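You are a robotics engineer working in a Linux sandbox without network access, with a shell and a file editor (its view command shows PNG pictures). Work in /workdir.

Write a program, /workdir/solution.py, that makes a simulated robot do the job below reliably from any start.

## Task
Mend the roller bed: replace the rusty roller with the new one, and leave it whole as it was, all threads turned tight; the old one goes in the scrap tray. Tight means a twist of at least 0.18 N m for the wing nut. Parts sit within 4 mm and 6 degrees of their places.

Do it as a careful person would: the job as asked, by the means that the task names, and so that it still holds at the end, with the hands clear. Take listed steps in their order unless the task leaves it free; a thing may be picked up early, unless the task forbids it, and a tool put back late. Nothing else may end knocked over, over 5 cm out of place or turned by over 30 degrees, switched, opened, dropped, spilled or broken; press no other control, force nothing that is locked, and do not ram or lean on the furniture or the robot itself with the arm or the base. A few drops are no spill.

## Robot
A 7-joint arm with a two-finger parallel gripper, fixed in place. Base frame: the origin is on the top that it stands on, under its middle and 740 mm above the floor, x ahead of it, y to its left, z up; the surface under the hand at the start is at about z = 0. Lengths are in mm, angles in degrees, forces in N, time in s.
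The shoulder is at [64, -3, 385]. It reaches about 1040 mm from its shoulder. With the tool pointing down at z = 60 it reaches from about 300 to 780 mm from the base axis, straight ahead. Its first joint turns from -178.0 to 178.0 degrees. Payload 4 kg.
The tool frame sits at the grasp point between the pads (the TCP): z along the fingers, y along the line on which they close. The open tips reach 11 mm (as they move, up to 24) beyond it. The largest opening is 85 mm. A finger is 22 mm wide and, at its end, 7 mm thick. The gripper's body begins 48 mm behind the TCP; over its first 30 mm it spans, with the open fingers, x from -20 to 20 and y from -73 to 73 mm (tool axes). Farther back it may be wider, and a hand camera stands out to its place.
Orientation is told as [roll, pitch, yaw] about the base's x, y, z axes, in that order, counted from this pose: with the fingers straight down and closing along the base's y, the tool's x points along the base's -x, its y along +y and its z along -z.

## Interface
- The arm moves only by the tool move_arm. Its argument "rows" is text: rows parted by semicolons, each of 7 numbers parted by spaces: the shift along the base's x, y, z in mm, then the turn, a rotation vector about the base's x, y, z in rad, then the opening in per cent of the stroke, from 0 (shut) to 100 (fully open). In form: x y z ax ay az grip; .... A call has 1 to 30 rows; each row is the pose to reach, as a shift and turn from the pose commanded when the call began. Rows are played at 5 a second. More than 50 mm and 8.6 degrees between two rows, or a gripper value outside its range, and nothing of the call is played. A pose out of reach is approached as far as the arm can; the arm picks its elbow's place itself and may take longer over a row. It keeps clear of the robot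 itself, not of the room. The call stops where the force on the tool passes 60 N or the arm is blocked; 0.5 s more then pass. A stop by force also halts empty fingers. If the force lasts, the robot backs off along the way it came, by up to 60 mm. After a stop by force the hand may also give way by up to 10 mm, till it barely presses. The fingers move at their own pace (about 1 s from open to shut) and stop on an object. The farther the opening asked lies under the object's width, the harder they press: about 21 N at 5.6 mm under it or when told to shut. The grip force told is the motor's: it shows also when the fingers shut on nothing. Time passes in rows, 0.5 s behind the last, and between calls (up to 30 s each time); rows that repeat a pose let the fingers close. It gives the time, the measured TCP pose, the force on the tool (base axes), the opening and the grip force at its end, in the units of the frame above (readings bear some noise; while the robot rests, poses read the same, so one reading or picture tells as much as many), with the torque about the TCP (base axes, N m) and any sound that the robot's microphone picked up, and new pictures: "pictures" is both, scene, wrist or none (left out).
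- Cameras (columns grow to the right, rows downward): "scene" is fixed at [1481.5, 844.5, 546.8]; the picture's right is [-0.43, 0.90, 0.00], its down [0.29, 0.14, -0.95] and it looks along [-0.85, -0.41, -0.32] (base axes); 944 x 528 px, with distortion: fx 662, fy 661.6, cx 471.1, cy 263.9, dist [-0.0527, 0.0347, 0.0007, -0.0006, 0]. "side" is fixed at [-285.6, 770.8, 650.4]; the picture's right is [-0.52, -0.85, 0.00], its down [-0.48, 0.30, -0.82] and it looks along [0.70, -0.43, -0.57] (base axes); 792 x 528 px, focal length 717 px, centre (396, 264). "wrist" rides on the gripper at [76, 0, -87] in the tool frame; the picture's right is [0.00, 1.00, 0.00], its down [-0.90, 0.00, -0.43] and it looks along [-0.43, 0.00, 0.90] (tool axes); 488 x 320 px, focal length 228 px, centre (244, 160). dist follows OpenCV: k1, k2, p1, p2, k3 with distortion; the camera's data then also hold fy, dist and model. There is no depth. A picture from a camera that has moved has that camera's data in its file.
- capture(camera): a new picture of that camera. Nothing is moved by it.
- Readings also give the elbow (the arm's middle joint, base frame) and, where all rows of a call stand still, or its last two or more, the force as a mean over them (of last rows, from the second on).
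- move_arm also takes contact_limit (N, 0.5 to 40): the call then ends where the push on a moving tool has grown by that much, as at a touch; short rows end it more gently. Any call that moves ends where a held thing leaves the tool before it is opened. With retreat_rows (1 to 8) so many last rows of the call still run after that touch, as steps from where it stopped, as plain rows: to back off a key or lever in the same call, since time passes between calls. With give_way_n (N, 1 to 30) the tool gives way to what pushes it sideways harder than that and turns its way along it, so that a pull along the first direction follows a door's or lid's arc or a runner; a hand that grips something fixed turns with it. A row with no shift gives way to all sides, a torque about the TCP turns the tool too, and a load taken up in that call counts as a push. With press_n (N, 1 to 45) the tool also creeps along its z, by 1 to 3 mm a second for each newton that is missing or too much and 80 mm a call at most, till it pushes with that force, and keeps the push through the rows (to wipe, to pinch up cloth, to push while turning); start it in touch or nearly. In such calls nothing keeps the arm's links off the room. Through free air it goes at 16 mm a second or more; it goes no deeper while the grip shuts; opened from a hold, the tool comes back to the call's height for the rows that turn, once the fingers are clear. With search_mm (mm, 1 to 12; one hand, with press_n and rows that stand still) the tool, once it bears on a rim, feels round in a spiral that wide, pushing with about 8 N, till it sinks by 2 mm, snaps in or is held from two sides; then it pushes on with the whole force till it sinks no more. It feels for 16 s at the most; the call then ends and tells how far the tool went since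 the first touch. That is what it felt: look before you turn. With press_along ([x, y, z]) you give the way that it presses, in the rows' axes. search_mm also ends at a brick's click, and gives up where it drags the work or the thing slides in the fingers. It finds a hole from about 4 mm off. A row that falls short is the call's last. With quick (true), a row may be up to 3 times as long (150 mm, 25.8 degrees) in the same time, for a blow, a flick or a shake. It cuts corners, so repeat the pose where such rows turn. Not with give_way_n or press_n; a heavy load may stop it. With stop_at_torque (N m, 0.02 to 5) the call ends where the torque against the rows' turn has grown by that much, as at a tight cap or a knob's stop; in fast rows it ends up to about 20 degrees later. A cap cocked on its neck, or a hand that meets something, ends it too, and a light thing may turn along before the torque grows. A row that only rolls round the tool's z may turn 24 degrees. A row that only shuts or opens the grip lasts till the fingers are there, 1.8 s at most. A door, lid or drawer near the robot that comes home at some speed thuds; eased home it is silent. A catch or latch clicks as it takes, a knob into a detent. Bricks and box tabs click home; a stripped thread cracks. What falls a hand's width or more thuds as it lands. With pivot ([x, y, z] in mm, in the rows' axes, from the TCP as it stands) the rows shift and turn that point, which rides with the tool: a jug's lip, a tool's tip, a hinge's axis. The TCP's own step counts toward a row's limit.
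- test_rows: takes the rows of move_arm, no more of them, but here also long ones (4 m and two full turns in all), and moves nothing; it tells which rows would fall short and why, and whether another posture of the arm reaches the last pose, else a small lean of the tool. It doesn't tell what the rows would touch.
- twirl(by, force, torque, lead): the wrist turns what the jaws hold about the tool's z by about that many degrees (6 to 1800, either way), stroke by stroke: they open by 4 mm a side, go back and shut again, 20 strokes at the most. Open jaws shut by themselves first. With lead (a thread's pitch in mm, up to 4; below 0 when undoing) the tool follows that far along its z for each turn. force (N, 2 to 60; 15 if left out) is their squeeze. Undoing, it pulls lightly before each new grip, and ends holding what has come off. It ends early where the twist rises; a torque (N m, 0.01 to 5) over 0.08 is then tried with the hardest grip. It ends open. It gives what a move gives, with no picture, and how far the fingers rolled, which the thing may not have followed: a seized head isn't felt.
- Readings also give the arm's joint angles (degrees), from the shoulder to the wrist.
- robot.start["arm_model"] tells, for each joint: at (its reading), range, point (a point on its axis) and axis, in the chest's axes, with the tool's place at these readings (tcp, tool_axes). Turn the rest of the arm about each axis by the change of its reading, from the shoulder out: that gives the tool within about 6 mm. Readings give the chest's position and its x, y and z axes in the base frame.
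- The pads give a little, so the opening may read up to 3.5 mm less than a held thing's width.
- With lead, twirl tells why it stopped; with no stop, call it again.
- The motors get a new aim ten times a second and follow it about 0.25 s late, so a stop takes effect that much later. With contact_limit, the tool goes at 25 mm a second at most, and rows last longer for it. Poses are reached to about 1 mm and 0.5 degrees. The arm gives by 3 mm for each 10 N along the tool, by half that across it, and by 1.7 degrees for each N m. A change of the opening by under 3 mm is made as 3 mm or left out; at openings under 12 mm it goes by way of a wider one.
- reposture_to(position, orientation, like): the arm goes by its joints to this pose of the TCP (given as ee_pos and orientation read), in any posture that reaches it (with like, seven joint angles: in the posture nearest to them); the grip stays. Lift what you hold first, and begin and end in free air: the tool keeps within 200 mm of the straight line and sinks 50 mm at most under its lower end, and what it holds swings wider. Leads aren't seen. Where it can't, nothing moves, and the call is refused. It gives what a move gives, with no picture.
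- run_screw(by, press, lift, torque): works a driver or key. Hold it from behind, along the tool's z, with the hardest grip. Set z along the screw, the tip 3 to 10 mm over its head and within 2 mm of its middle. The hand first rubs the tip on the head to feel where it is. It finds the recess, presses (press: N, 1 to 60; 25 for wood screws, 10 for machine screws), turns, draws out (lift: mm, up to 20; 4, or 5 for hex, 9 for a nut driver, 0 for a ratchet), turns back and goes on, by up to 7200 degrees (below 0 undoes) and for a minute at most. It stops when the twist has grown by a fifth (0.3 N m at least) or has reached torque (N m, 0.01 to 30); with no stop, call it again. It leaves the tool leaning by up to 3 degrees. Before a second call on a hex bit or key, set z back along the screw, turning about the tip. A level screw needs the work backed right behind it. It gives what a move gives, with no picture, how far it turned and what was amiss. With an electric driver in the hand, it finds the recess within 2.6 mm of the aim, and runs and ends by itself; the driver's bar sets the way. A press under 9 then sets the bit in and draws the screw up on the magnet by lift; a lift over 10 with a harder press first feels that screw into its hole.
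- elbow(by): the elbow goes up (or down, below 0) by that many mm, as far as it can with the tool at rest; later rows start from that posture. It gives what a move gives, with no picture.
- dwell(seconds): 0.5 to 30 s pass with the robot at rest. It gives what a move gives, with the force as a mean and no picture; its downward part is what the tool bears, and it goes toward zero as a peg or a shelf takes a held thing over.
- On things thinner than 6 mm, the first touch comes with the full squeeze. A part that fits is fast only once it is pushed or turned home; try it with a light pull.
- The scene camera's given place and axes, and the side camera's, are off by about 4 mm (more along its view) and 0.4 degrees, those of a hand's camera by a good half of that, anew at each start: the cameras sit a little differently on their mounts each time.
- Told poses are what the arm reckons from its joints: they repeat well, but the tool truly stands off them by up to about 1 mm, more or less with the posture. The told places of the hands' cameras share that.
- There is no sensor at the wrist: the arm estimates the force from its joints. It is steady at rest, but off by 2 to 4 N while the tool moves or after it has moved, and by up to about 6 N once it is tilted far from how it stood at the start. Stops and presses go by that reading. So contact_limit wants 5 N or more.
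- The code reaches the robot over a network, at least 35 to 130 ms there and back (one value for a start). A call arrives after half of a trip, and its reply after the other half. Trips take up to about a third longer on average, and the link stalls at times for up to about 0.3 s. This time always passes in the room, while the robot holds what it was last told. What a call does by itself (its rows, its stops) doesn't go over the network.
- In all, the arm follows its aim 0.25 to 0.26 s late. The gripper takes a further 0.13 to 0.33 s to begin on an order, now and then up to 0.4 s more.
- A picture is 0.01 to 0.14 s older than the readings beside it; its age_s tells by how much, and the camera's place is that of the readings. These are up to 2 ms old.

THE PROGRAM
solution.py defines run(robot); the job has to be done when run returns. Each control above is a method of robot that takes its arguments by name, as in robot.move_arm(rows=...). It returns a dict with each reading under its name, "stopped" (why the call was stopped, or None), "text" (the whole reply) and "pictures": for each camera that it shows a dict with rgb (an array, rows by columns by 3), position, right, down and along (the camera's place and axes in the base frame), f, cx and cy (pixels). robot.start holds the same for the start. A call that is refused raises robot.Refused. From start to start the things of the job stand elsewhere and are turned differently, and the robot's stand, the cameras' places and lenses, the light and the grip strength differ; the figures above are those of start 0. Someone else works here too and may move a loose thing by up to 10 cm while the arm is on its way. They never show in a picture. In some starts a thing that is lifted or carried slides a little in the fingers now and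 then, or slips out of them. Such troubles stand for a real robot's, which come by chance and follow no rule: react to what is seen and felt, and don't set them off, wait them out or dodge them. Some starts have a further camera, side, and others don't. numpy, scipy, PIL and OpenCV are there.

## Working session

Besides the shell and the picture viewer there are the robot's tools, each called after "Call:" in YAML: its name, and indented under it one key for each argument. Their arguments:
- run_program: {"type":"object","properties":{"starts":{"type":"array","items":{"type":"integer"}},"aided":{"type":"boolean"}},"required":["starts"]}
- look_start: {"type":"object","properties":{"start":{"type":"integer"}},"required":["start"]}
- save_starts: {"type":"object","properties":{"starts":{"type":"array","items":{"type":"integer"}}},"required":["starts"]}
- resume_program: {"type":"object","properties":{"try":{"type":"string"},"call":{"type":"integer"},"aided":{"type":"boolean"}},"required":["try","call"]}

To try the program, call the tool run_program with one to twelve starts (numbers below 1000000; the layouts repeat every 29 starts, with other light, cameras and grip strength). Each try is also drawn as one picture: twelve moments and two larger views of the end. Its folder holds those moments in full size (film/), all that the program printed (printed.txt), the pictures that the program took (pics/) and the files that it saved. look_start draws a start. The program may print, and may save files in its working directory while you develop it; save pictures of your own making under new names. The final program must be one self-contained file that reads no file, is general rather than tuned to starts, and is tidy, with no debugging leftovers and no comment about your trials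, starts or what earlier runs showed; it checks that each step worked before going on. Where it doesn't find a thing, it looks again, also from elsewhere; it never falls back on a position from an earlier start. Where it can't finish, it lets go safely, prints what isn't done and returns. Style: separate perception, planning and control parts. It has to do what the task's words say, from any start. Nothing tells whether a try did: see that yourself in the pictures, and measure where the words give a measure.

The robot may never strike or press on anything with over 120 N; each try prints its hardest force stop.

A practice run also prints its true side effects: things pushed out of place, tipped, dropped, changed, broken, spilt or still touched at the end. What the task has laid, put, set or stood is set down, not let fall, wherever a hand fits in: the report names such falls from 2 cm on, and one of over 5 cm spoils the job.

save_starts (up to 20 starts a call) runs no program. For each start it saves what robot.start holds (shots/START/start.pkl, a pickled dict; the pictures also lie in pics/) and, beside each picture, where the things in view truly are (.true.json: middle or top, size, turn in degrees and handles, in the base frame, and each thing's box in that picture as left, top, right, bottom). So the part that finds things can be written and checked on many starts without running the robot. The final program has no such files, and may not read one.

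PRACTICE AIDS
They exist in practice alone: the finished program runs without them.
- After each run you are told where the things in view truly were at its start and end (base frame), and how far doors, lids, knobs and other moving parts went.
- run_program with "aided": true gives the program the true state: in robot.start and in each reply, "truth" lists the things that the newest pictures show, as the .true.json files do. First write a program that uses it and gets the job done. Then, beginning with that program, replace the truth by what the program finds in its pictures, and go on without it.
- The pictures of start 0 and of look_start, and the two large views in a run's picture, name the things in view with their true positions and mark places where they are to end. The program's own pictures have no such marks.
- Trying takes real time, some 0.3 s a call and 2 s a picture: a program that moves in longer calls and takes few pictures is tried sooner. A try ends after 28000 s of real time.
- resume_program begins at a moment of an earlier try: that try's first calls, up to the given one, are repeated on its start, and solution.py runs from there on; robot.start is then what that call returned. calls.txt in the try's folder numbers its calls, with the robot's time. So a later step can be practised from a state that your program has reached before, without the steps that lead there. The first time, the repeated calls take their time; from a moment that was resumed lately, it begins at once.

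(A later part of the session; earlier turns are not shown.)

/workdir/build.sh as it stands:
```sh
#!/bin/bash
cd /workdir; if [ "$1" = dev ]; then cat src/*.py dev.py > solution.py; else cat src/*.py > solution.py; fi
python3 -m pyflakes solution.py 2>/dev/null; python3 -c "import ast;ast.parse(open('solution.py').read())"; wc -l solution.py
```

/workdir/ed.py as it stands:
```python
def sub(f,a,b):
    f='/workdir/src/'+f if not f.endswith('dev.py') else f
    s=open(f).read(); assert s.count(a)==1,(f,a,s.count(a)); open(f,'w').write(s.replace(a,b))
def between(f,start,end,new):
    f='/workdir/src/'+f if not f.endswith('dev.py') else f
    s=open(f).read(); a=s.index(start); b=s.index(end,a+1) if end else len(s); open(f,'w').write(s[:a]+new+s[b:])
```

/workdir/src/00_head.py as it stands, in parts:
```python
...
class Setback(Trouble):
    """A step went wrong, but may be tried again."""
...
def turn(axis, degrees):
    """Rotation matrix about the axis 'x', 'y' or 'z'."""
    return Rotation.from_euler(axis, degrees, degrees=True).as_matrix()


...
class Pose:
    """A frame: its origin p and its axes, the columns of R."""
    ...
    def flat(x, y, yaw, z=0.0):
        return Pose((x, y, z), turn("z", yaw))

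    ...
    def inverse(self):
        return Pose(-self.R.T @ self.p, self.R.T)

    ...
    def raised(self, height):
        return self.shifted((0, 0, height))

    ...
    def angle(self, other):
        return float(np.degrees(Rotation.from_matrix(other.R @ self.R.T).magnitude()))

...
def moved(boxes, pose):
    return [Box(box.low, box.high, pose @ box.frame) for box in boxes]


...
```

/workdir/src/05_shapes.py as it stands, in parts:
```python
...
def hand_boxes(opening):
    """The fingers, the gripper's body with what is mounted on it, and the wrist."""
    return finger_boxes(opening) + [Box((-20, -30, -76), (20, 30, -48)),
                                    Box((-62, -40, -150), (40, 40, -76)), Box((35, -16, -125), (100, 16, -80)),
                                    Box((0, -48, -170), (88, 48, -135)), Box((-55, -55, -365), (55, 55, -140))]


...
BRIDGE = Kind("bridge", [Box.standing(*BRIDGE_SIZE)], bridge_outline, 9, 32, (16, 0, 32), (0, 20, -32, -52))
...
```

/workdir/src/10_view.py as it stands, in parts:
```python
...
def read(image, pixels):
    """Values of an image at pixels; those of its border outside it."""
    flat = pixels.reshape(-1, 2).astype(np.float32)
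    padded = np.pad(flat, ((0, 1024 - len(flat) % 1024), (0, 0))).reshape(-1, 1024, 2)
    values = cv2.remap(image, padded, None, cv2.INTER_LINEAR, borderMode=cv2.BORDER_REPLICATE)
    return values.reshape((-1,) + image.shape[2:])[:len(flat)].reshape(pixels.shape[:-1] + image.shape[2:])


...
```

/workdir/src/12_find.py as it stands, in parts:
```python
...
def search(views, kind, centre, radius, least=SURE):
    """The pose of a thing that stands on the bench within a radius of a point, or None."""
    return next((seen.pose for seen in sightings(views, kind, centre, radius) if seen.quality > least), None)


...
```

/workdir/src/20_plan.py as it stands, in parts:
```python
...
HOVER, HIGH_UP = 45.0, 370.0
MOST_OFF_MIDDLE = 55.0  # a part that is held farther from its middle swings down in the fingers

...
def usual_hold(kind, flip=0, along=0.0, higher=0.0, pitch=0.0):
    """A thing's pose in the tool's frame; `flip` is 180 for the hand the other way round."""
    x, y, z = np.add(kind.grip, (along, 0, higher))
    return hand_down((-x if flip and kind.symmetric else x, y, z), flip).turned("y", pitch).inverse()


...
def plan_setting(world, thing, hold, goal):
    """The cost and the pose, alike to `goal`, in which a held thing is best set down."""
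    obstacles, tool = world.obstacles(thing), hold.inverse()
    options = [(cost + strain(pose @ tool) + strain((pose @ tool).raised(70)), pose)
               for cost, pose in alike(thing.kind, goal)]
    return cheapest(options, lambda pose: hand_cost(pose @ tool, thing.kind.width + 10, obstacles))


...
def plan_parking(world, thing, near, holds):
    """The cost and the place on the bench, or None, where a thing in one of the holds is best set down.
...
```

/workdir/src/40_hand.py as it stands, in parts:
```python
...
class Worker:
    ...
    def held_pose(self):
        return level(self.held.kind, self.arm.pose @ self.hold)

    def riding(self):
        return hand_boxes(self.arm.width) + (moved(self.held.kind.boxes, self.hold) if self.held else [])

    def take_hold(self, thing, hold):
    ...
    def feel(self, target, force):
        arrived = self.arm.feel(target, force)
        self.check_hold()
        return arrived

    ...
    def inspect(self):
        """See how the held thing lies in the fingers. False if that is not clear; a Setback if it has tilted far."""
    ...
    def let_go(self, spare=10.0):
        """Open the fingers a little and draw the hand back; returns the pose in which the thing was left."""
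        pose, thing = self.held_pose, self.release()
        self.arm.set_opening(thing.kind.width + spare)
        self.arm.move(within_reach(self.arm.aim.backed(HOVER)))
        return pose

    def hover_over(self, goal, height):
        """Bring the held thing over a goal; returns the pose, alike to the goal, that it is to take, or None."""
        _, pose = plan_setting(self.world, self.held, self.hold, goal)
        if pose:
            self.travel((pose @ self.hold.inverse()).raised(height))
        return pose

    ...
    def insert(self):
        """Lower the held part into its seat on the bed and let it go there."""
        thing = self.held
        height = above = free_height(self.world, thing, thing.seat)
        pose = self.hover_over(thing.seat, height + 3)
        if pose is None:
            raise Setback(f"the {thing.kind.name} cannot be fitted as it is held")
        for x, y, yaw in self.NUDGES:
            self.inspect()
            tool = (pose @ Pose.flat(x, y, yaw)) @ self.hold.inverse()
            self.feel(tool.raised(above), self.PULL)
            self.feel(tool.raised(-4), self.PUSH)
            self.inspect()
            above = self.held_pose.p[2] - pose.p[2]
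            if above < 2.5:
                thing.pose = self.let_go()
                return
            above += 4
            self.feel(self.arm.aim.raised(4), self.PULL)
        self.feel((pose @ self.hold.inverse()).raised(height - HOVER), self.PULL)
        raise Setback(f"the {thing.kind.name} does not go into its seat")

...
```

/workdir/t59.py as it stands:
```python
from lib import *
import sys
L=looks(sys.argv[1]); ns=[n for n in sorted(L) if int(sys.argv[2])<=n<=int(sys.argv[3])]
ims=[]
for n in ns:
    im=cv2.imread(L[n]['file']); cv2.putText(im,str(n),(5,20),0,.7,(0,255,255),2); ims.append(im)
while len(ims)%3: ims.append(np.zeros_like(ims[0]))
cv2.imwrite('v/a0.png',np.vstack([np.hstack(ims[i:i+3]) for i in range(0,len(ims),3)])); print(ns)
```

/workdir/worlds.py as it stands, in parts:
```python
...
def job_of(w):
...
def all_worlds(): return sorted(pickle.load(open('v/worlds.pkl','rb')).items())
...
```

```bash
cd /workdir; sed -n 1,12p runs/061_start214/log.txt | cut -c1-160; tail -24 runs/061_start214/log.txt | cut -c1-220; tail -14 runs/061_start214/all.txt | cut -c1-230; python3 t59.py 061_start214 466 484
```

```text
> survey  #0
  = [375.  404.9  -0.3][ 0.   0.  45.2] mount [ 0.6 -0.  -2.1  0.1 -0.2 -0.1]
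    wing nut [442.5 338.  111.7][ 0.   0.  45.2] -> [511.  340.9   0. ][  0.    0.  135.2]
    wing nut [307.6 471.8 111.7][ 0.   0.  45.2] -> [191.  484.9   0. ][ 0.   0.  45.2]
    side guide [442.5 338.   53.7][ 0.   0.  45.2] -> [503.  556.9   0. ][  0.    0.  -44.8]
    side guide [307.6 471.8  53.7][ 0.   0.  45.2] -> [311.  612.9   0. ][ 0.   0.  60.2]
    bridge [375.  404.9  81.7][  0.    0.  135.2] -> [103.  364.9   0. ][ 0.   0.  52.7]
    rusty roller [397.6 427.6  46.7][  0.    0.  135.2] -> None
    leaflet [132.  467.   -0.1][ 0.   0.  50.4] -> None
    scrap tray [589.7 701.5   1.1][  0.    0.  115.9] -> None
    new roller [196.9 253.6  23.2][  0.    0.4 135. ] -> None
    roller rest [196.9 253.6   0. ][  0.    0.4 135. ] -> None
    inspect #458 True q0.74 [-8.5 -1.  29.4][ -0.3 -42.2  -6.4] ERR [-0.6  1.4 10.2] yaw -3.5 tilt 9
    SHORT #459 [345.2 416.1 140.7][-174.8   40.8  139.6] t: 872.7 | ee_pos: [345.2, 416.1, 140.7] | orientation: [-5.2, -40.8, -40.4] | force: [-17.1, -12.9, 3.0] | wrist_torque: [-0.19, 0.33, -2.66] | gripper_width: 34.
    #460 t874 [344.2 415.  139.8] F [-5.9, -0.7, -1.6] Tz -1.45 w 32.8 stopped in row 1: the force on the tool changed by as much as was asked; the commanded pose now lies on the ro 
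    inspect #461 True q0.74 [-24.5  -1.2  32. ][ -1.  -39.1  -6.3] ERR [ 6.1 -6.2 19.8] yaw -3.1 tilt 9
    inspect #463 True q0.74 [-24.8  -1.3  31.4][ -1.  -38.9  -6.3] ERR [ 6.  -5.9 19.6] yaw -3.9 tilt 9
    #465 t882 [340.9 419.5 139.9] F [-6.7, -0.8, -2.7] Tz -1.29 w 32.8 stopped in row 1: the force on the tool changed by as much as was asked; the commanded pose now lies on the ro 
    inspect #466 True q0.75 [-14.7  -1.4  31.4][ -1.1 -41.3  -6.4] ERR [ 0.7 -0.5 12.9] yaw -3.4 tilt 10
    inspect #468 True q0.72 [-21.2  -1.5  35.6][ -1.1 -40.9  -6.4] ERR [ 5.8 -6.4 14.4] yaw -3.4 tilt 11
    #470 t889 [340.1 419.6 139.9] F [-4.9, -0.7, -1.2] Tz -1.6 w 33.5 stopped in row 1: the force on the tool changed by as much as was asked; the commanded pose now lies on the ro 
    inspect #471 True q0.75 [-21.1  -1.5  35.8][ -1.1 -40.9  -6.4] ERR [ 4.5 -4.7 14.7] yaw -2.3 tilt 10
    inspect #473 True q0.75 [-21.3  -1.5  35.4][ -1.1 -40.7  -6.4] ERR [ 4.1 -4.2 15.5] yaw -3.1 tilt 11
    SHORT #474 [342.9 423.5 139.4][-174.2   39.5  140.5] t: 894.9 | ee_pos: [342.9, 423.5, 139.4] | orientation: [-5.8, -39.5, -39.5] | force: [-14.5, -15.5, 0.5] | wrist_torque: [-0.42, 0.55, -3.05] | gripper_width: 36.
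    #475 t896 [340.  421.1 139.1] F [-7.1, -2.5, -1.8] Tz -1.44 w 33.2 stopped in row 1: the force on the tool changed by as much as was asked; the commanded pose now lies on the ro 
    inspect #476 True q0.75 [-22.6  -1.2  34.7][ -1.9 -40.3  -6.2] ERR [ 2.5 -1.6 17.7] yaw -2.6 tilt 11
    #478 t900 [339.9 419.4 138. ] F [-2.4, 2.1, -1.6] Tz -0.76 w 32.0 stopped in row 1: the force on the tool changed by as much as was asked; the commanded pose now lies on the ro 
    ! Setback('the bridge does not go into its seat')
  ! Setback('the bridge does not go into its seat')
> back_off  #478
> park  #479
  ! Trouble('the bridge could not be set down')
> park  #479
  ! Trouble('the bridge could not be set down')
#480 t906 [339.3 420.8 165.8] F [-1.2, 4.7, -4.8] Tz -0.31 w 32.0 stopped in row 2: the force on the tool changed by as much as was asked; the commanded pose now lies on the ro 
> back_off  #480
#470 t888.8 [340.1 419.6 139.9][-174.3   39.1  139. ] aim [344.7 430.2 141.9][-175.8   40.7  143.5] F [-4.9, -0.7, -1.2] T [-0.62, 0.03, -1.6] w 33.5 [ 66.  62. -17.  73.  46.  81.  37.] stopped in row 1: the force on the tool cha
#471 t889.6 [340.1 419.6 139.9][-174.3   39.1  138.9] aim [340.1 419.6 139.9][-174.3   39.1  139. ] F [-4.8, -0.7, -2.0] T [-0.64, 0.02, -1.59] w 33.5 [ 66.  62. -17.  73.  46.  81.  37.] 
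#472 t891.7 [339.6 418.8 140.3][-173.9   39.1  139.4] aim [340.1 419.6 139.9][-174.3   39.1  139. ] F [-5.2, -2.1, -7.4] T [-0.51, 0.04, -1.3] w 33.2 [ 66.  61. -17.  74.  46.  81.  37.] 
#473 t892.5 [339.6 418.9 140.4][-173.9   39.   139.4] aim [340.1 419.6 143.9][-174.3   39.1  139. ] F [-5.2, -2.1, -7.6] T [-0.52, 0.04, -1.32] w 33.2 [ 66.  61. -17.  74.  46.  81.  37.] 
#474 t894.9 [342.9 423.5 139.4][-174.2   39.5  140.5] aim [340.1 419.6 143.9][-174.3   39.1  139. ] F [-14.5, -15.5, 0.5] T [-0.42, 0.55, -3.05] w 36.9 [ 67.  62. -17.  73.  46.  81.  38.] 
#475 t896.2 [340.  421.1 139.1][-173.4   39.1  138.7] aim [342.9 423.5 139.4][-174.2   39.5  140.5] F [-7.1, -2.5, -1.8] T [-0.48, 0.09, -1.44] w 33.2 [ 66.  62. -17.  72.  45.  82.  38.] stopped in row 1: the force on the tool ch
#476 t897.0 [340.  421.1 139.1][-173.4   39.1  138.7] aim [340.  421.1 139.1][-173.4   39.1  138.7] F [-7.0, -2.4, -2.0] T [-0.44, 0.11, -1.46] w 33.2 [ 66.  62. -17.  72.  45.  82.  38.] 
#477 t899.0 [340.3 420.8 140. ][-173.    38.7  139.1] aim [340.  421.1 139.1][-173.4   39.1  138.7] F [-5.9, -2.3, -6.4] T [-0.32, 0.4, -1.47] w 32.8 [ 66.  62. -17.  72.  45.  82.  38.] 
#478 t900.5 [339.9 419.4 138. ][-173.4   39.1  137.9] aim [340.  421.1 143.1][-173.4   39.1  138.7] F [-2.4, 2.1, -1.6] T [-0.52, 0.09, -0.76] w 32.0 [ 66.  62. -17.  72.  44.  82.  37.] stopped in row 1: the force on the tool cha
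#479 t902.9 [339.9 420.6 184.3][-173.9   39.2  138.2] aim [340.6 422.2 138.8][-173.6   39.2  139.2] F [0.1, 4.8, -4.6] T [-0.64, -0.11, -0.36] w 32.0 [ 66.  58. -17.  72.  44.  85.  40.] 
#480 t906.3 [339.3 420.8 165.8][-173.9   39.6  138.2] aim [340.6 422.2 183.8][-173.6   39.2  139.2] F [-1.2, 4.7, -4.8] T [-0.57, -0.16, -0.31] w 32.0 [ 66.  60. -17.  72.  44.  84.  38.] stopped in row 2: the force on the tool ch
#481 t907.5 [339.8 421.1 166.6][-173.6   39.3  138.4] aim [340.6 422.2 165.8][-173.6   39.2  139.2] F [-1.8, 3.2, -3.0] T [-0.64, -0.45, -0.16] w 44.0 [ 66.  60. -17.  72.  44.  84.  39.] 
#482 t909.9 [321.6 443.3 201.4][-173.7   39.3  138.4] aim [340.6 422.2 165.8][-173.6   39.2  139.2] F [0.0, 4.0, -3.0] T [-0.67, -0.25, -0.4] w 44.0 [ 69.  58. -18.  66.  42.  90.  41.] 
#483 t910.9 [322.  442.5 260.2][-174.    39.   138.3] aim [322.5 444.5 200.5][-173.6   39.2  139.2] F [-1.3, 4.7, -1.0] T [-0.61, -0.23, -0.22] w 44.0 [ 68.  54. -18.  64.  42.  95.  45.] 
[466, 468, 471, 473, 476]
```

View /workdir/v/a0.png

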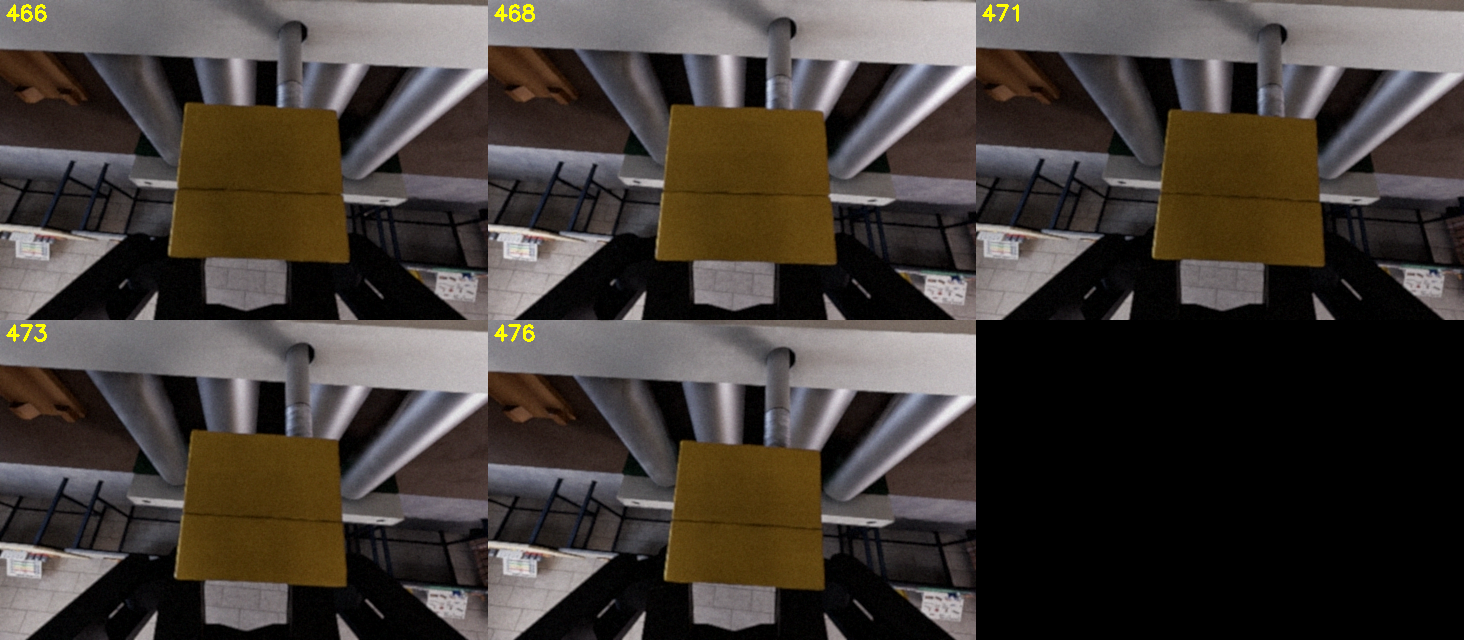

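```bash
cd /workdir && grep -n "fit bridge" -A 30 runs/061_start214/log.txt | cut -c1-170 | head -34; python3 t59.py 061_start214 414 436
```

```text
186:> fit bridge #403
187-  > take bridge #403
188-    still_there #408 True q0.62 [103.6 365.9   0.2][ 0.  0. 53.] ERR [-0.4  0.9  0.2] yaw -0.0 tilt 0
189-    still_there #411 True q0.76 [103.3 365.3   0. ][ 0.   0.  52.9] ERR [-0.7  0.3  0. ] yaw -0.1 tilt 0
190-    inspect #413 True q0.84 [-16.7   0.1  33.4][ 0.1  0.  -0.1] ERR [-0.2  0.4 -0.7] yaw -0.1 tilt 0
191-    > lift  #413
192-      inspect #415 True q0.88 [-17.4   0.1  30.2][ 0.1  2.5 -0.1] ERR [-0.9  0.4  2.2] yaw -0.1 tilt 0
193-  > insert  #415
194-    inspect #418 True q0.97 [-15.1   0.1  38.4][-0.  -1.6 -2.6] ERR [ 0.2  2.  -2.7] yaw -0.2 tilt 5
195-    #420 t820 [356.1 410.  156.3] F [-4.1, -2.6, -2.9] Tz -0.83 w 34.0 stopped in row 1: the force on the tool changed by as much as was asked; the commanded pose now
196-    inspect #421 True q1.00 [-12.    0.1  40.3][-0.1 -8.1 -4.6] ERR [ 0.6  2.3 -2.6] yaw -0.1 tilt 7
197-    inspect #423 True q1.00 [-11.1  -0.1  40.9][-0.2 -9.3 -4.2] ERR [-0.1  2.1 -3.6] yaw 0.1 tilt 9
198-    #425 t825 [355.  412.4 154. ] F [-5.5, -2.3, -2.1] Tz -0.97 w 34.4 stopped in row 1: the force on the tool changed by as much as was asked; the commanded pose now
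199-    inspect #426 True q0.81 [-9.1 -0.3 41.2][ -0.2 -14.6  -6.4] ERR [-0.1  1.5 -3.4] yaw 0.4 tilt 6
200-    inspect #428 True q0.87 [-8.9 -0.7 41.1][  0.6 -15.3  -6. ] ERR [ 0.4  0.8 -2.6] yaw -0.3 tilt 7
201-    #430 t831 [352.1 412.7 152.2] F [-6.7, -3.0, -1.1] Tz -1.17 w 34.8 stopped in row 1: the force on the tool changed by as much as was asked; the commanded pose now
202-    inspect #431 True q0.86 [-8.  -1.1 40.5][  0.4 -20.5  -6.9] ERR [ 0.9  0.9 -2. ] yaw 0.3 tilt 6
203-    inspect #433 True q0.88 [-7.5 -1.  40.3][  0.4 -20.7  -6.8] ERR [ 0.5  0.5 -1.8] yaw -0.4 tilt 7
204-    #435 t836 [351.1 413.3 148.8] F [-7.4, -3.9, -2.8] Tz -1.19 w 35.2 stopped in row 1: the force on the tool changed by as much as was asked; the commanded pose now
205-    inspect #436 True q0.81 [-5.7 -1.1 38. ][  0.1 -27.   -7.5] ERR [ 0.3  0.9 -0.9] yaw 0.4 tilt 7
206-    inspect #438 True q0.71 [-6.2 -0.5 39.5][ -0.9 -27.3  -7.5] ERR [ 0.6  0.8 -2.1] yaw -0.2 tilt 7
207-    #440 t844 [348.7 414.  147.1] F [-7.8, -3.0, -1.9] Tz -1.34 w 35.2 stopped in row 1: the force on the tool changed by as much as was asked; the commanded pose now
208-    inspect #441 False q0.67 [-6.2 -0.5 39.5][ -0.9 -27.3  -7.5] ERR [ 1.3  0.6 -1.4] yaw 0.4 tilt 7
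209-    inspect #443 True q0.71 [-4.3 -0.7 37.7][ -0.3 -33.2  -7.4] ERR [ 0.2  0.6 -0.9] yaw 0.2 tilt 7
210-    #445 t851 [347.5 415.8 142.8] F [-9.5, -1.7, -5.5] Tz -1.55 w 34.8 stopped in row 1: the force on the tool changed by as much as was asked; the commanded pose now
211-    inspect #446 False q0.66 [-4.3 -0.7 37.7][ -0.3 -33.2  -7.4] ERR [ 0.3  0.6 -1.6] yaw -0.7 tilt 8
212-    inspect #448 True q0.75 [-2.  -0.5 36. ][ -0.3 -41.2  -6.3] ERR [-0.1  1.1 -0.5] yaw -0.1 tilt 9
213-    #450 t858 [345.  413.8 142. ] F [-8.3, -4.6, -1.0] Tz -1.59 w 34.0 stopped in row 1: the force on the tool changed by as much as was asked; the commanded pose now
214-    inspect #451 False q0.39 [-2.  -0.5 36. ][ -0.3 -41.2  -6.3] ERR [0.6 0.3 0.5] yaw -2.4 tilt 8
215-    inspect #453 False q0.61 [-2.  -0.5 36. ][ -0.3 -41.2  -6.3] ERR [0.2 0.8 0.1] yaw -2.2 tilt 9
216-    SHORT #454 [346.3 416.6 141.5][-174.9   39.7  140.5] t: 865.3 | ee_pos: [346.3, 416.6, 141.5] | orientation: [-5.1, -39.7, -39.5] | force: [-14.9, -12.7, -0.4] | 
[415, 418, 421, 423, 426, 428, 431, 433, 436]
```

View /workdir/v/a0.png

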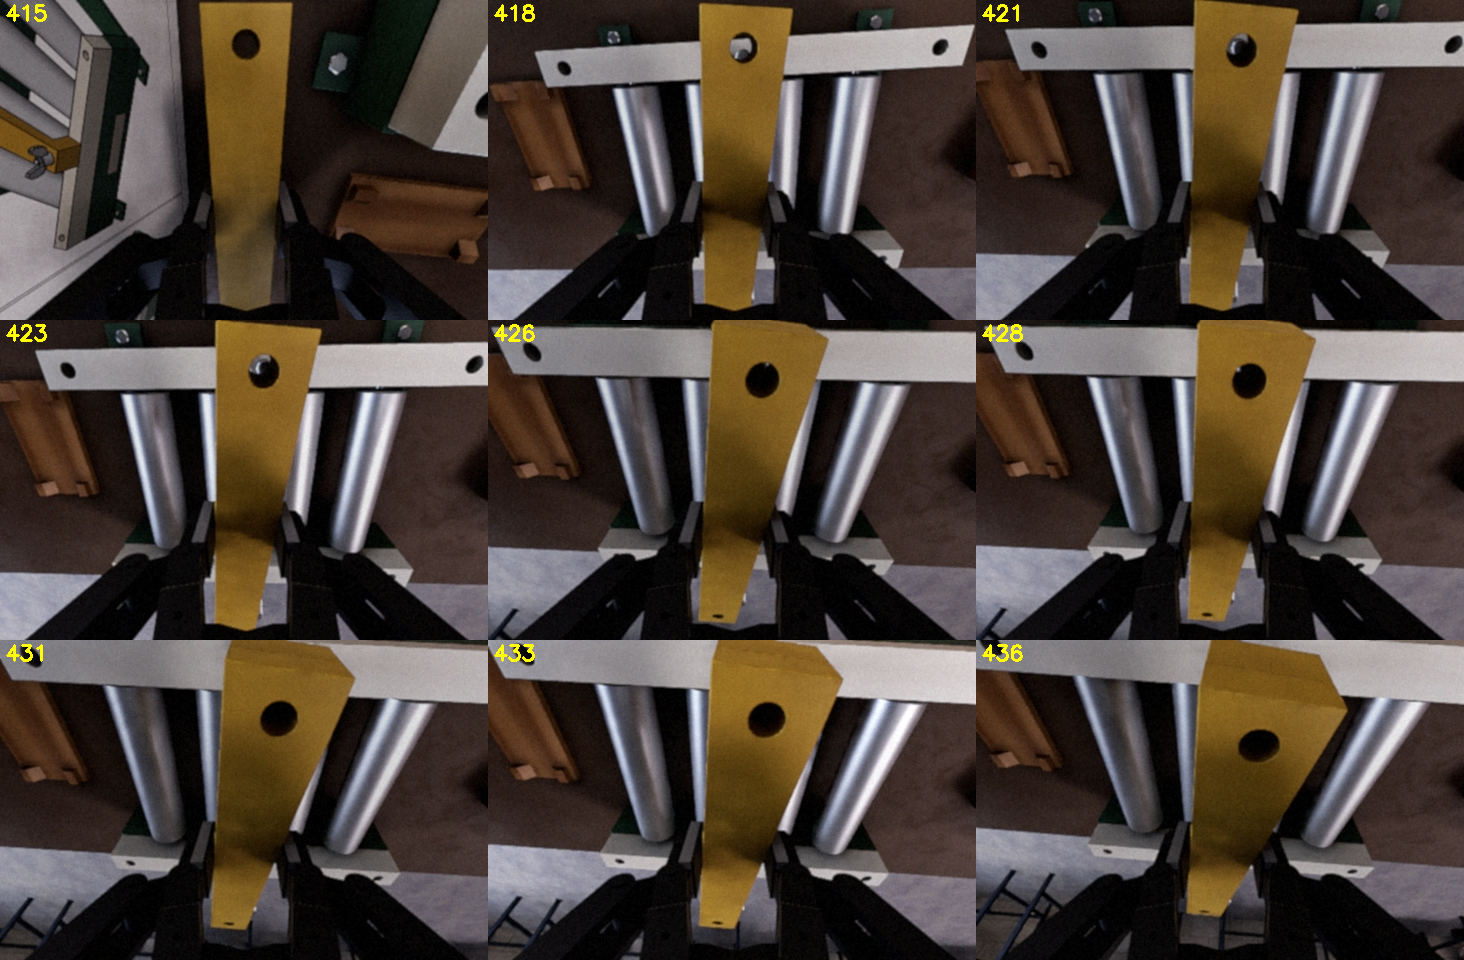

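```bash
cd /workdir; cat > t63.py <<'EOF'
import glob,re,numpy as np
np.set_printoptions(precision=1,suppress=True,linewidth=200)
N=0; multi=[]; slides=[]
for f in sorted(glob.glob('runs/0[456]*/log.txt')):
    run=f.split('/')[1]
    if run<'040': continue
    L=open(f).read().split('\n'); last=None; name=None; cur=None
    for i,l in enumerate(L):
        m=re.search(r'> take (.*) #',l)
        if m: name=m[1]; last=None
        m=re.search(r'inspect #(\d+) (\w+) q\S+ \[([^\]]*)\]\[([^\]]*)\]',l)
        if '> insert' in l: cur=[]; N+=1
        if m and name!='wing nut':
            h=np.array((m[3]+' '+m[4]).split(),float)
            if last is not None and ('> insert' in L[i-1] or '> park' in L[i-1] or 'lay_in' in L[i-1]):
                d=h-last; d[3:]=(d[3:]+180)%360-180
                if abs(h[5])>90: d[3:5]=d[3:5]
                if abs(d[0])>3 or abs(d[2])>3 or np.abs(d[3:]).max()>2.5: slides.append((run,name,m[1],d))
            last=h
            if cur is not None: cur.append(h)
        if cur is not None and (re.match(r'    [=!]',l)):
            if len(cur)>2: multi.append((run,name,len(cur)//2,l.strip()[:30],np.array([np.round(c[4]-cur[0][4]) for c in cur])))
            cur=None
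print(N,'inserts;',len(multi),'with repeats')
for m in multi: print(*m)
print(len(slides))
for s in slides: print(*s)
EOF
python3 t63.py | cut -c1-170
```

```text
521 inserts; 27 with repeats
040_start53 side guide 4 = None [ 0.  0.  0.  0.  0.  0.  0. -0.]
040_start56 bridge 12 ! Setback('the bridge does not [  0.   0.   0.   0.   0. -18. -18. -17. -17. -17. -17. -15. -15. -15. -15. -15. -15. -15. -15. -15. -15. -15. -15. -
040_start57 bridge 2 = None [0. 4. 4. 4.]
045_start112 side guide 2 = None [ 0.  0.  0. -0.]
045_start113 bridge 2 = None [ 0. -1. -1. -1.]
048_start130 bridge 10 = None [0. 0. 0. 0. 0. 0. 0. 0. 0. 0. 0. 0. 0. 0. 0. 0. 0. 0. 0. 0.]
048_start130 bridge 12 ! Setback('the bridge does not [  0.  -9.  -9. -17. -17. -17. -17. -17. -17. -17. -17. -17. -17. -17. -17. -17. -17. -17. -17. -17. -17. -17. -17. 
048_start130 bridge 4 = None [0. 0. 0. 0. 0. 0. 0. 0.]
054_start156 side guide 2 = None [ 0.  0.  0. -0.]
055_start173 side guide 2 = None [0. 0. 0. 1.]
056_start175 side guide 4 = None [0. 0. 0. 0. 0. 0. 0. 0.]
056_start177 side guide 2 = None [ 0. -0.  0.  0.]
056_start180 side guide 4 = None [0. 0. 0. 0. 0. 0. 0. 0.]
056_start184 side guide 2 = None [0. 0. 0. 0.]
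056_start184 side guide 3 = None [0. 0. 0. 0. 0. 0.]
057_start192 side guide 2 = None [0. 0. 0. 0.]
057_start192 side guide 2 = None [0. 0. 0. 0.]
057_start194 side guide 2 = None [ 0. -0.  0. -0.]
058_start194 side guide 2 = None [0. 0. 0. 0.]
058_start194 side guide 2 = None [0. 0. 0. 0.]
058_start197 side guide 12 ! Setback('the side guide does [ 0.  0.  0.  0.  0. -0. -0. -0. -0. -0. -0.  0. -0. -0. -0.  0.  0.  0.  0. -0. -0. -0. -0. -0.]
059_start198 side guide 4 = None [ 0.  0.  0. -0.  0. -0.  0.  0.]
059_start204 bridge 2 = None [0. 0. 0. 0.]
060_start208 side guide 2 = None [0. 5. 1. 1.]
060_start210 side guide 2 = None [0. 0. 0. 0.]
061_start212 bridge 2 = None [ 0. -5. -5. -5.]
061_start214 bridge 12 ! Setback('the bridge does not [  0.  -6.  -8. -13. -14. -19. -19. -25. -26. -26. -32. -32. -40. -40. -40. -41. -41. -38. -37. -40. -39. -39. -39. 
126
040_start48 None 187 [ -0.2  -0.2   0.    0.    0.  -42.8]
040_start48 new roller 281 [-0.2 -0.4 -3.4  0.   0.5 -0.2]
040_start50 None 189 [  0.5   0.5   0.    0.    0.  -28.9]
040_start51 None 186 [  0.3  -0.1   0.    0.    0.  -20.5]
040_start55 None 187 [ -0.8   0.2   0.    0.    0.  -23.7]
040_start56 bridge 372 [ 12.6  -0.2   5.7   0.1 -27.6  -0.6]
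040_start57 None 184 [ -0.1  -0.3   0.    0.    0.  -21.6]
040_start58 None 195 [-1.1  0.4  0.   0.   0.  22.9]
040_start58 bridge 355 [ 0.8 -0.1  3.2  0.  -1.  -0.1]
040_start59 None 192 [  2.2  -1.2   0.    0.    0.  -24. ]
042_start49 None 207 [-0.2 -0.4  0.   0.   0.  24.5]
042_start54 None 197 [ -0.6   0.5   0.    0.    0.  -22. ]
042_start56 None 192 [ 0.3 -0.5  0.   0.   0.  -5.5]
042_start60 None 192 [-0.4 -0.6  0.   0.   0.  22.7]
042_start61 None 194 [-0.5 -0.1  0.   0.   0.  -3.7]
042_start63 None 190 [  1.1  -0.1   0.    0.    0.  -22.6]
042_start64 None 191 [  0.5  -0.2   0.    0.    0.  -22.7]
044_start103 None 188 [-0.3 -0.4  0.   0.   0.  15.7]
045_start103 None 183 [-0.6 -0.8  0.   0.   0.  -4.6]
045_start107 None 190 [  0.1   0.4   0.    0.    0.  -22.1]
045_start111 new roller 292 [ 1.1  0.2  1.5  0.  -3.3  0. ]
045_start113 bridge 378 [ 0.6  0.7  6.3  0.  -2.2  0.1]
047_start110 None 206 [-1.9 -0.3  0.   0.   0.  -5.5]
047_start110 new roller 319 [ 3.   1.  -1.   0.  -3.8 -0.1]
047_start118 None 190 [-0.3 -0.2  0.   0.   0.  28.8]
047_start119 None 186 [  0.1   0.5   0.    0.    0.  -23.1]
047_start120 None 192 [ 0.6  0.2  0.   0.   0.  37.5]
047_start122 None 188 [0.2 0.7 0.  0.  0.  4.4]
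047_start123 None 192 [ -1.   -0.2   0.    0.    0.  -20.6]
047_start124 None 200 [-0.6 -0.2  0.   0.   0.   3.9]
047_start124 side guide 337 [-0.7  0.4  3.2  0.  -0.4 -0.1]
047_start125 None 185 [  1.1   0.2   0.    0.    0.  -22.2]
047_start126 None 191 [ -0.6   0.1   0.    0.    0.  -19.6]
048_start129 None 187 [ 0.7 -0.3  0.   0.   0.  22.1]
048_start130 bridge 650 [-13.6   0.2  11.6   0.   -0.4   0.1]
048_start134 None 185 [-0.6 -1.1  0.   0.   0.  22.2]
049_start130 None 187 [ 0.6  0.3  0.   0.   0.  11.7]
049_start131 bridge 217 [ 0.4 -0.1  3.1  0.  -1.4  0. ]
049_start132 None 183 [  1.1  -0.2   0.    0.    0.  -39.6]
050_start135 None 181 [0.5 0.1 0.  0.  0.  3.9]
050_start136 None 183 [ 0.6 -0.   0.   0.   0.  -7.7]
050_start137 None 187 [ -0.9  -0.4   0.    0.    0.  -26.2]
051_start135 rusty roller 505 [-2.3 -0.2  2.4  0.   3.1  0.3]
051_start138 None 188 [-1.2  0.   0.   0.   0.  -2.7]
051_start138 rusty roller 515 [ 0.   0.6 -4.7  5.5  0.  -0.8]
052_start137 None 193 [ -1.4  -0.1   0.    0.    0.  -25.7]
052_start139 None 191 [-0.3 -0.4  0.   0.   0.  21.7]
053_start142 bridge 201 [-0.6  0.  -4.2  0.   2.2 -0.1]
053_start147 None 191 [ -0.8  -0.3   0.    0.    0.  -22.3]
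053_start147 new roller 350 [ -0.2   0.6   3.  -34.   -0.2  -3.7]
053_start148 None 182 [ -1.   -0.3   0.    0.    0.  -24.3]
054_start151 None 183 [-0.4  0.4  0.   0.   0.  22.7]
054_start151 new roller 288 [ 3.3 -0.3 -2.8  0.  -3.6  0.3]
054_start152 None 185 [ -0.3   0.9   0.    0.    0.  -30.6]
054_start154 None 185 [  0.3   0.    0.    0.    0.  -22.8]
054_start155 new roller 313 [-1.4  0.9 -2.9  5.6  0.  -0.3]
054_start156 bridge 371 [ 0.3 -0.1  5.   0.  -1.3  0.1]
054_start158 None 187 [ 0.5  0.3  0.   0.   0.  21.5]
054_start158 rusty roller 280 [  0.2  -0.3   1.9 -64.3   0.    6.3]
054_start159 None 191 [ 0.2 -0.2  0.   0.   0.  21. ]
054_start159 new roller 302 [ 5.2 -0.3 -5.5  0.  -4.4  0.4]
054_start160 None 192 [ 0.4  0.2  0.   0.   0.  -7.4]
054_start161 None 190 [-0.4 -0.3  0.   0.   0.  22. ]
054_start162 None 189 [  1.1   0.1   0.    0.    0.  -22.6]
055_start163 None 200 [  0.5   0.3   0.    0.    0.  -16.5]
055_start163 new roller 299 [-0.7  0.6 -2.5  4.5  0.6 -0.3]
055_start163 side guide 349 [ -0.2  -0.2   1.8 -60.5   0.6   5.3]
055_start164 new roller 285 [ 2.5 -0.4 -4.9  0.  -5.2  0.7]
055_start164 bridge 351 [ 1.   0.   6.2  0.  -2.7 -0.1]
055_start165 None 184 [-0.5  0.7  0.   0.   0.  12.2]
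055_start165 side guide 322 [ 0.6 -0.5  6.2  0.   0.5  0. ]
055_start166 side guide 552 [-0.2  0.9  3.   1.9 -0.4 -0.1]
055_start168 None 210 [-0.2 -0.2  0.   0.   0.  13.2]
055_start168 rusty roller 290 [-0.2  0.1  1.4  0.  -3.7 -0.3]
055_start169 side guide 320 [ 0.   0.5  3.9  0.  -0.1 -0.1]
055_start170 None 190 [-0.4 -0.3  0.   0.   0.  29. ]
055_start171 None 186 [ 0.7 -0.4  0.   0.   0.  10.9]
056_start176 None 189 [ 1.   0.   0.   0.   0.  13.4]
056_start179 bridge 418 [ 0.6 -0.1  4.   0.  -1.4 -0.1]
056_start180 None 181 [ -0.5  -0.1   0.    0.    0.  -23. ]
056_start180 side guide 352 [-0.3 -0.3  3.9  0.  -0.2  0. ]
056_start181 None 191 [ -1.4  -0.4   0.    0.    0.  -20.2]
056_start183 None 192 [ 0.8 -0.6  0.   0.   0.  -9.7]
056_start183 bridge 212 [ 0.6 -0.4  3.7  0.  -1.9  0.1]
056_start184 None 182 [  1.1  -1.1   0.    0.    0.  -21.5]
056_start185 None 183 [-0.3  0.3  0.   0.   0.   3.7]
056_start186 None 190 [-1.  -0.7  0.   0.   0.  24.5]
057_start188 None 180 [ -1.5  -0.2   0.    0.    0.  -23.1]
057_start189 None 195 [  0.6   0.5   0.    0.    0.  -22.7]
057_start194 None 191 [  0.4   0.6   0.    0.    0.  -21.8]
057_start196 None 188 [  0.6   0.6   0.    0.    0.  -25.2]
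057_start196 side guide 451 [ 0.1  0.3  4.   0.5  0.4 -0.3]
058_start192 bridge 206 [-1.8  0.4 -2.7 -2.6  0.  -0.1]
058_start192 side guide 406 [ 0.1  0.5 -0.2 -2.7 -0.8  0. ]
058_start194 None 191 [-0.7 -0.2  0.   0.   0.  29.1]
058_start197 None 209 [ 0.5  0.   0.   0.   0.  22.7]
058_start197 side guide 340 [-0.7  0.   0.8 -7.1  0.4  0.1]
059_start187 None 182 [ 0.2 -0.1  0.   0.   0.  22.5]
059_start198 None 192 [ -0.1   0.3   0.    0.    0.  -21.4]
059_start199 None 188 [-0.6 -0.3  0.   0.   0.  -5.9]
059_start200 None 188 [-0.7  0.4  0.   0.   0.  23. ]
059_start201 None 187 [  0.3  -0.3   0.    0.    0.  -22.2]
059_start202 None 188 [-0.5  0.2  0.   0.   0.  20.8]
059_start203 None 188 [ 0.5 -0.6  0.   0.   0.  24.9]
059_start204 bridge 202 [-0.2  0.4 -1.4 62.3 -0.9 -5.5]
059_start204 bridge 444 [  0.1  -0.3   3.5 -59.7  -0.3   5.3]
060_start205 None 184 [  0.9   0.8   0.    0.    0.  -21.4]
060_start205 side guide 295 [  0.1  -0.1   2.9 -57.7   0.    4.8]
060_start205 side guide 391 [ -1.    0.3   5.  -54.3  -0.6   4.4]
060_start205 bridge 451 [ 0.4  0.3  3.2 -0.9  0.   0. ]
060_start206 None 184 [ -0.4   0.5   0.    0.    0.  -22.3]
060_start207 None 192 [-0.1  0.3  0.   0.   0.  23.4]
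060_start209 None 183 [0.1 0.1 0.  0.  0.  4.3]
060_start209 new roller 356 [-1.6 -0.4 -2.2  0.   3.  -0.1]
060_start210 None 186 [ 0.3  0.   0.   0.   0.  12.8]
060_start210 new roller 345 [ 0.8 -0.2 -1.9  0.  -2.9  0.6]
060_start211 None 194 [-1.6  0.7  0.   0.   0.   2.9]
061_start212 None 189 [  0.4  -0.    0.    0.    0.  -22.8]
061_start214 None 194 [1.3 0.3 0.  0.  0.  2.9]
061_start214 rusty roller 295 [-0.1 -0.1  3.9  0.1 -8.1  0.6]
061_start214 bridge 418 [ 2.3  0.   8.2 -0.1 -4.1 -2.5]
061_start216 None 188 [ 1.3  0.4  0.   0.   0.  24. ]
061_start216 rusty roller 354 [ 2.2  0.3 -2.8  7.4  0.3 -2.1]
061_start216 new roller 379 [ 1.4  0.6  2.5  0.  -4.9  0.1]
061_start216 side guide 457 [-1.3  0.1  3.6  0.4  0.   0.1]
061_start216 bridge 478 [ 0.8 -0.8  6.   3.4  0.   0. ]
```

```bash
cd /workdir && grep -n "riding()\|hover_over\|free_height" src/*.py | cut -c1-160; cat src/45_nuts.py | sed -n 1,162p | grep -n "def bring" -A 32; cat > t64.py <<'EOF'
from worlds import *
W=dict(all_worlds())
for s in (206,200,198,187):
    job=job_of(W[s]); w=job.world; b=job.bridge; out=[]
    for flip in (0,180):
        for pitch in (-35,-25,25,35):
            hold=Pose((0,0,6),turn('y',pitch))@usual_hold(BRIDGE,flip)
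            b.pose=copy.copy(b.seat); b.parking=None
            c,p=plan_parking(w,b,b.seat.raised(60),[(0,hold)])
            out.append('%d:%s'%(pitch,'%.0f'%c if p and plan_setting(w,b,hold,p)[1] else 'X'))
    print(s,*out)
EOF
python3 t64.py
```

```text
src/20_plan.py:202:def free_height(world, thing, pose):
src/40_hand.py:42:        for leg in plan_route(self.world, self.held, self.arm.aim, target, self.riding()):
src/40_hand.py:85:        tool = plan_look(point, distance, heading, self.riding(), self.world.obstacles(self.held))
src/40_hand.py:213:        height, thing.pose = free_height(self.world, thing, thing.pose), copy.copy(thing.pose)
src/40_hand.py:233:    def hover_over(self, goal, height):
src/40_hand.py:255:            pose = self.hover_over(thing.parking, HOVER)
src/40_hand.py:300:        height = above = free_height(self.world, thing, thing.seat)
src/40_hand.py:301:        pose = self.hover_over(thing.seat, height + 3)
src/45_nuts.py:113:        if not worker.hover_over(Pose.flat(*self.nut.seat.p[:2], heading, THREAD_TOP), STUD_TOP + 12 - THREAD_TOP):
104:    def bring(self):
105-        """Take the nut, from the bench or where it lies loose on its stud, and hold it over the thread."""
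106-        worker = self.worker
107-        if on_stud(self.nut):
108-            self.reach()
109-            worker.take_hold(self.nut, usual_hold(NUT))
110-            return
111-        worker.take(self.nut, lambda hold: 0.0)
112-        heading = (self.tool_at(self.SWING, THREAD_TOP) @ worker.hold).yaw
113-        if not worker.hover_over(Pose.flat(*self.nut.seat.p[:2], heading, THREAD_TOP), STUD_TOP + 12 - THREAD_TOP):
114-            raise Setback("the wing nut cannot be put on as it is held")
115-
116-    def swing_to(self, angle, sink=0.0):
117-        """Turn the hand about the stud."""
118-        start, shares = self.arm.aim, np.linspace(0, 1, 25)[1:]
119-        by = angle - wrist_angle(start)
120-        if abs(by) > 20:
121-            poses = [start.swung(self.nut.seat.p, turn("z", by * t)).raised(-sink * t) for t in shares]
122-            self.arm.follow(poses, stop_at_torque=0.6)
123-        self.worker.check_hold()
124-
125-    def put_on(self):
126-        """Feel the nut down onto its thread and turn it till the thread has caught."""
127-        arm, worker = self.arm, self.worker
128-        self.bring()
129-        for _ in range(3):
130-            self.swing_to(self.SWING)
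131-            tool = arm.aim.raised(THREAD_TOP - worker.held_pose.p[2])
132-            worker.feel(tool.raised(-3), worker.TOUCH)
133-            if arm.pose.p[2] > tool.p[2] + 2:
134-                worker.feel(arm.aim.raised(-4), worker.TOUCH)
135-            if arm.pose.p[2] > tool.p[2] + 3.5:
136-                arm.seek_hole(worker.TOUCH, 6)
206 -35:821 -25:821 25:821 35:825 -35:821 -25:821 25:821 35:825
200 -35:689 -25:678 25:721 35:721 -35:721 -25:721 25:691 35:733
198 -35:702 -25:698 25:717 35:768 -35:768 -25:706 25:700 35:753
187 -35:685 -25:682 25:645 35:642 -35:690 -25:690 25:627 35:624
```

```bash
cd /workdir && cat > e9.py <<'EOF'
from ed import *
sub('20_plan.py','''MOST_OFF_MIDDLE = 55.0 ''','''SAG = 10.0              # how far a long part may slide down in the fingers while it is carried
MOST_OFF_MIDDLE = 55.0 ''')
sub('40_hand.py','''        return hand_boxes(self.arm.width) + (moved(self.held.kind.boxes, self.hold) if self.held else [])
''','''        """The boxes that move with the tool: of the hand, of the held thing and of the room that it may sag into."""
        sags = () if not self.held else (0,) if self.held.kind.small else (0, SAG)
        return hand_boxes(self.arm.width) + [box for sag in sags
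                                             for box in moved(self.held.kind.boxes, self.hold.raised(sag))]
''')
between('40_hand.py','''        pose = self.hover_over(thing.seat, height + 3)''','''        raise Setback(f"the {thing.kind.name} does not go into its seat")''',
'''        pose = self.hover_over(thing.seat, height + SAG + 3)
        if pose is None:
            raise Setback(f"the {thing.kind.name} cannot be fitted as it is held")
        self.inspect()
        first_hold = self.hold
        for x, y, yaw in self.NUDGES:
            tool = (pose @ Pose.flat(x, y, yaw)) @ self.hold.inverse()
            self.feel(tool.raised(above), self.PULL)
            self.feel(tool.raised(-4), self.PUSH)
            self.inspect()
            above = self.held_pose.p[2] - pose.p[2]
            if above < 2.5:
                thing.pose = self.let_go()
                return
            above += 4
            self.feel(self.arm.aim.raised(4), self.PULL)
            self.inspect()
            if self.hold.angle(first_hold) > 8:     # one end has caught; it needs a new grip
                break
        self.feel(self.arm.aim.raised(max(height - above - HOVER, 0) + SAG), self.PULL)
''')
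EOF
cat ed.py; PYTHONPATH=. python3 e9.py; sed -n '/def insert/,/def see_again/p' src/40_hand.py; sed -n '/^def roller_outline/,/^def /p' src/05_shapes.py | head -30; grep -n "def angle" -A 2 src/00_head.py; ls v/r[ab]?
```

```text
def sub(f,a,b):
    f='/workdir/src/'+f if not f.endswith('dev.py') else f
    s=open(f).read(); assert s.count(a)==1,(f,a,s.count(a)); open(f,'w').write(s.replace(a,b))
def between(f,start,end,new):
    f='/workdir/src/'+f if not f.endswith('dev.py') else f
    s=open(f).read(); a=s.index(start); b=s.index(end,a+1) if end else len(s); open(f,'w').write(s[:a]+new+s[b:])
    def insert(self):
        """Lower the held part into its seat on the bed and let it go there."""
        thing = self.held
        height = above = free_height(self.world, thing, thing.seat)
        pose = self.hover_over(thing.seat, height + SAG + 3)
        if pose is None:
            raise Setback(f"the {thing.kind.name} cannot be fitted as it is held")
        self.inspect()
        first_hold = self.hold
        for x, y, yaw in self.NUDGES:
            tool = (pose @ Pose.flat(x, y, yaw)) @ self.hold.inverse()
            self.feel(tool.raised(above), self.PULL)
            self.feel(tool.raised(-4), self.PUSH)
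            self.inspect()
            above = self.held_pose.p[2] - pose.p[2]
            if above < 2.5:
                thing.pose = self.let_go()
                return
            above += 4
            self.feel(self.arm.aim.raised(4), self.PULL)
            self.inspect()
            if self.hold.angle(first_hold) > 8:     # one end has caught; it needs a new grip
                break
        self.feel(self.arm.aim.raised(max(height - above - HOVER, 0) + SAG), self.PULL)
        raise Setback(f"the {thing.kind.name} does not go into its seat")

    def see_again(self, thing):
def roller_outline(tone, eye):
    """The two sides of a roller and the near halves of its end rims."""
    def rays(angles):
        return np.column_stack([0 * angles, np.sin(angles), np.cos(angles)])

    toward, graze = np.arctan2(eye[1], eye[2]), np.arccos(min(1.0, ROLLER_RADIUS / np.hypot(eye[1], eye[2])))
    sides = np.repeat(rays(toward + np.array([-graze, graze])), 24, 0)
    along = np.tile(grid(np.linspace(-1, 1, 24) * (ROLLER_BODY / 2 - 4), [0], [0]), (2, 1))
    arc = rays(toward + np.linspace(-0.7, 0.7, 12) * graze)
    return ([Edges(tone, along + ROLLER_RADIUS * sides, (1, 0, 0), sides)]
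            + [Edges(tone, ROLLER_RADIUS * arc + (end * ROLLER_BODY / 2, 0, 0), np.cross((1, 0, 0), arc), (end, 0, 0))
               for end in (-1, 1)])


def nut_outline(eye):
145:    def angle(self, other):
146-        return float(np.degrees(Rotation.from_matrix(other.R @ self.R.T).magnitude()))
147-
v/rb0
```

```bash
cd /workdir; ./build.sh dev; python3 -c "import solution"
```

```text
2521 solution.py
```

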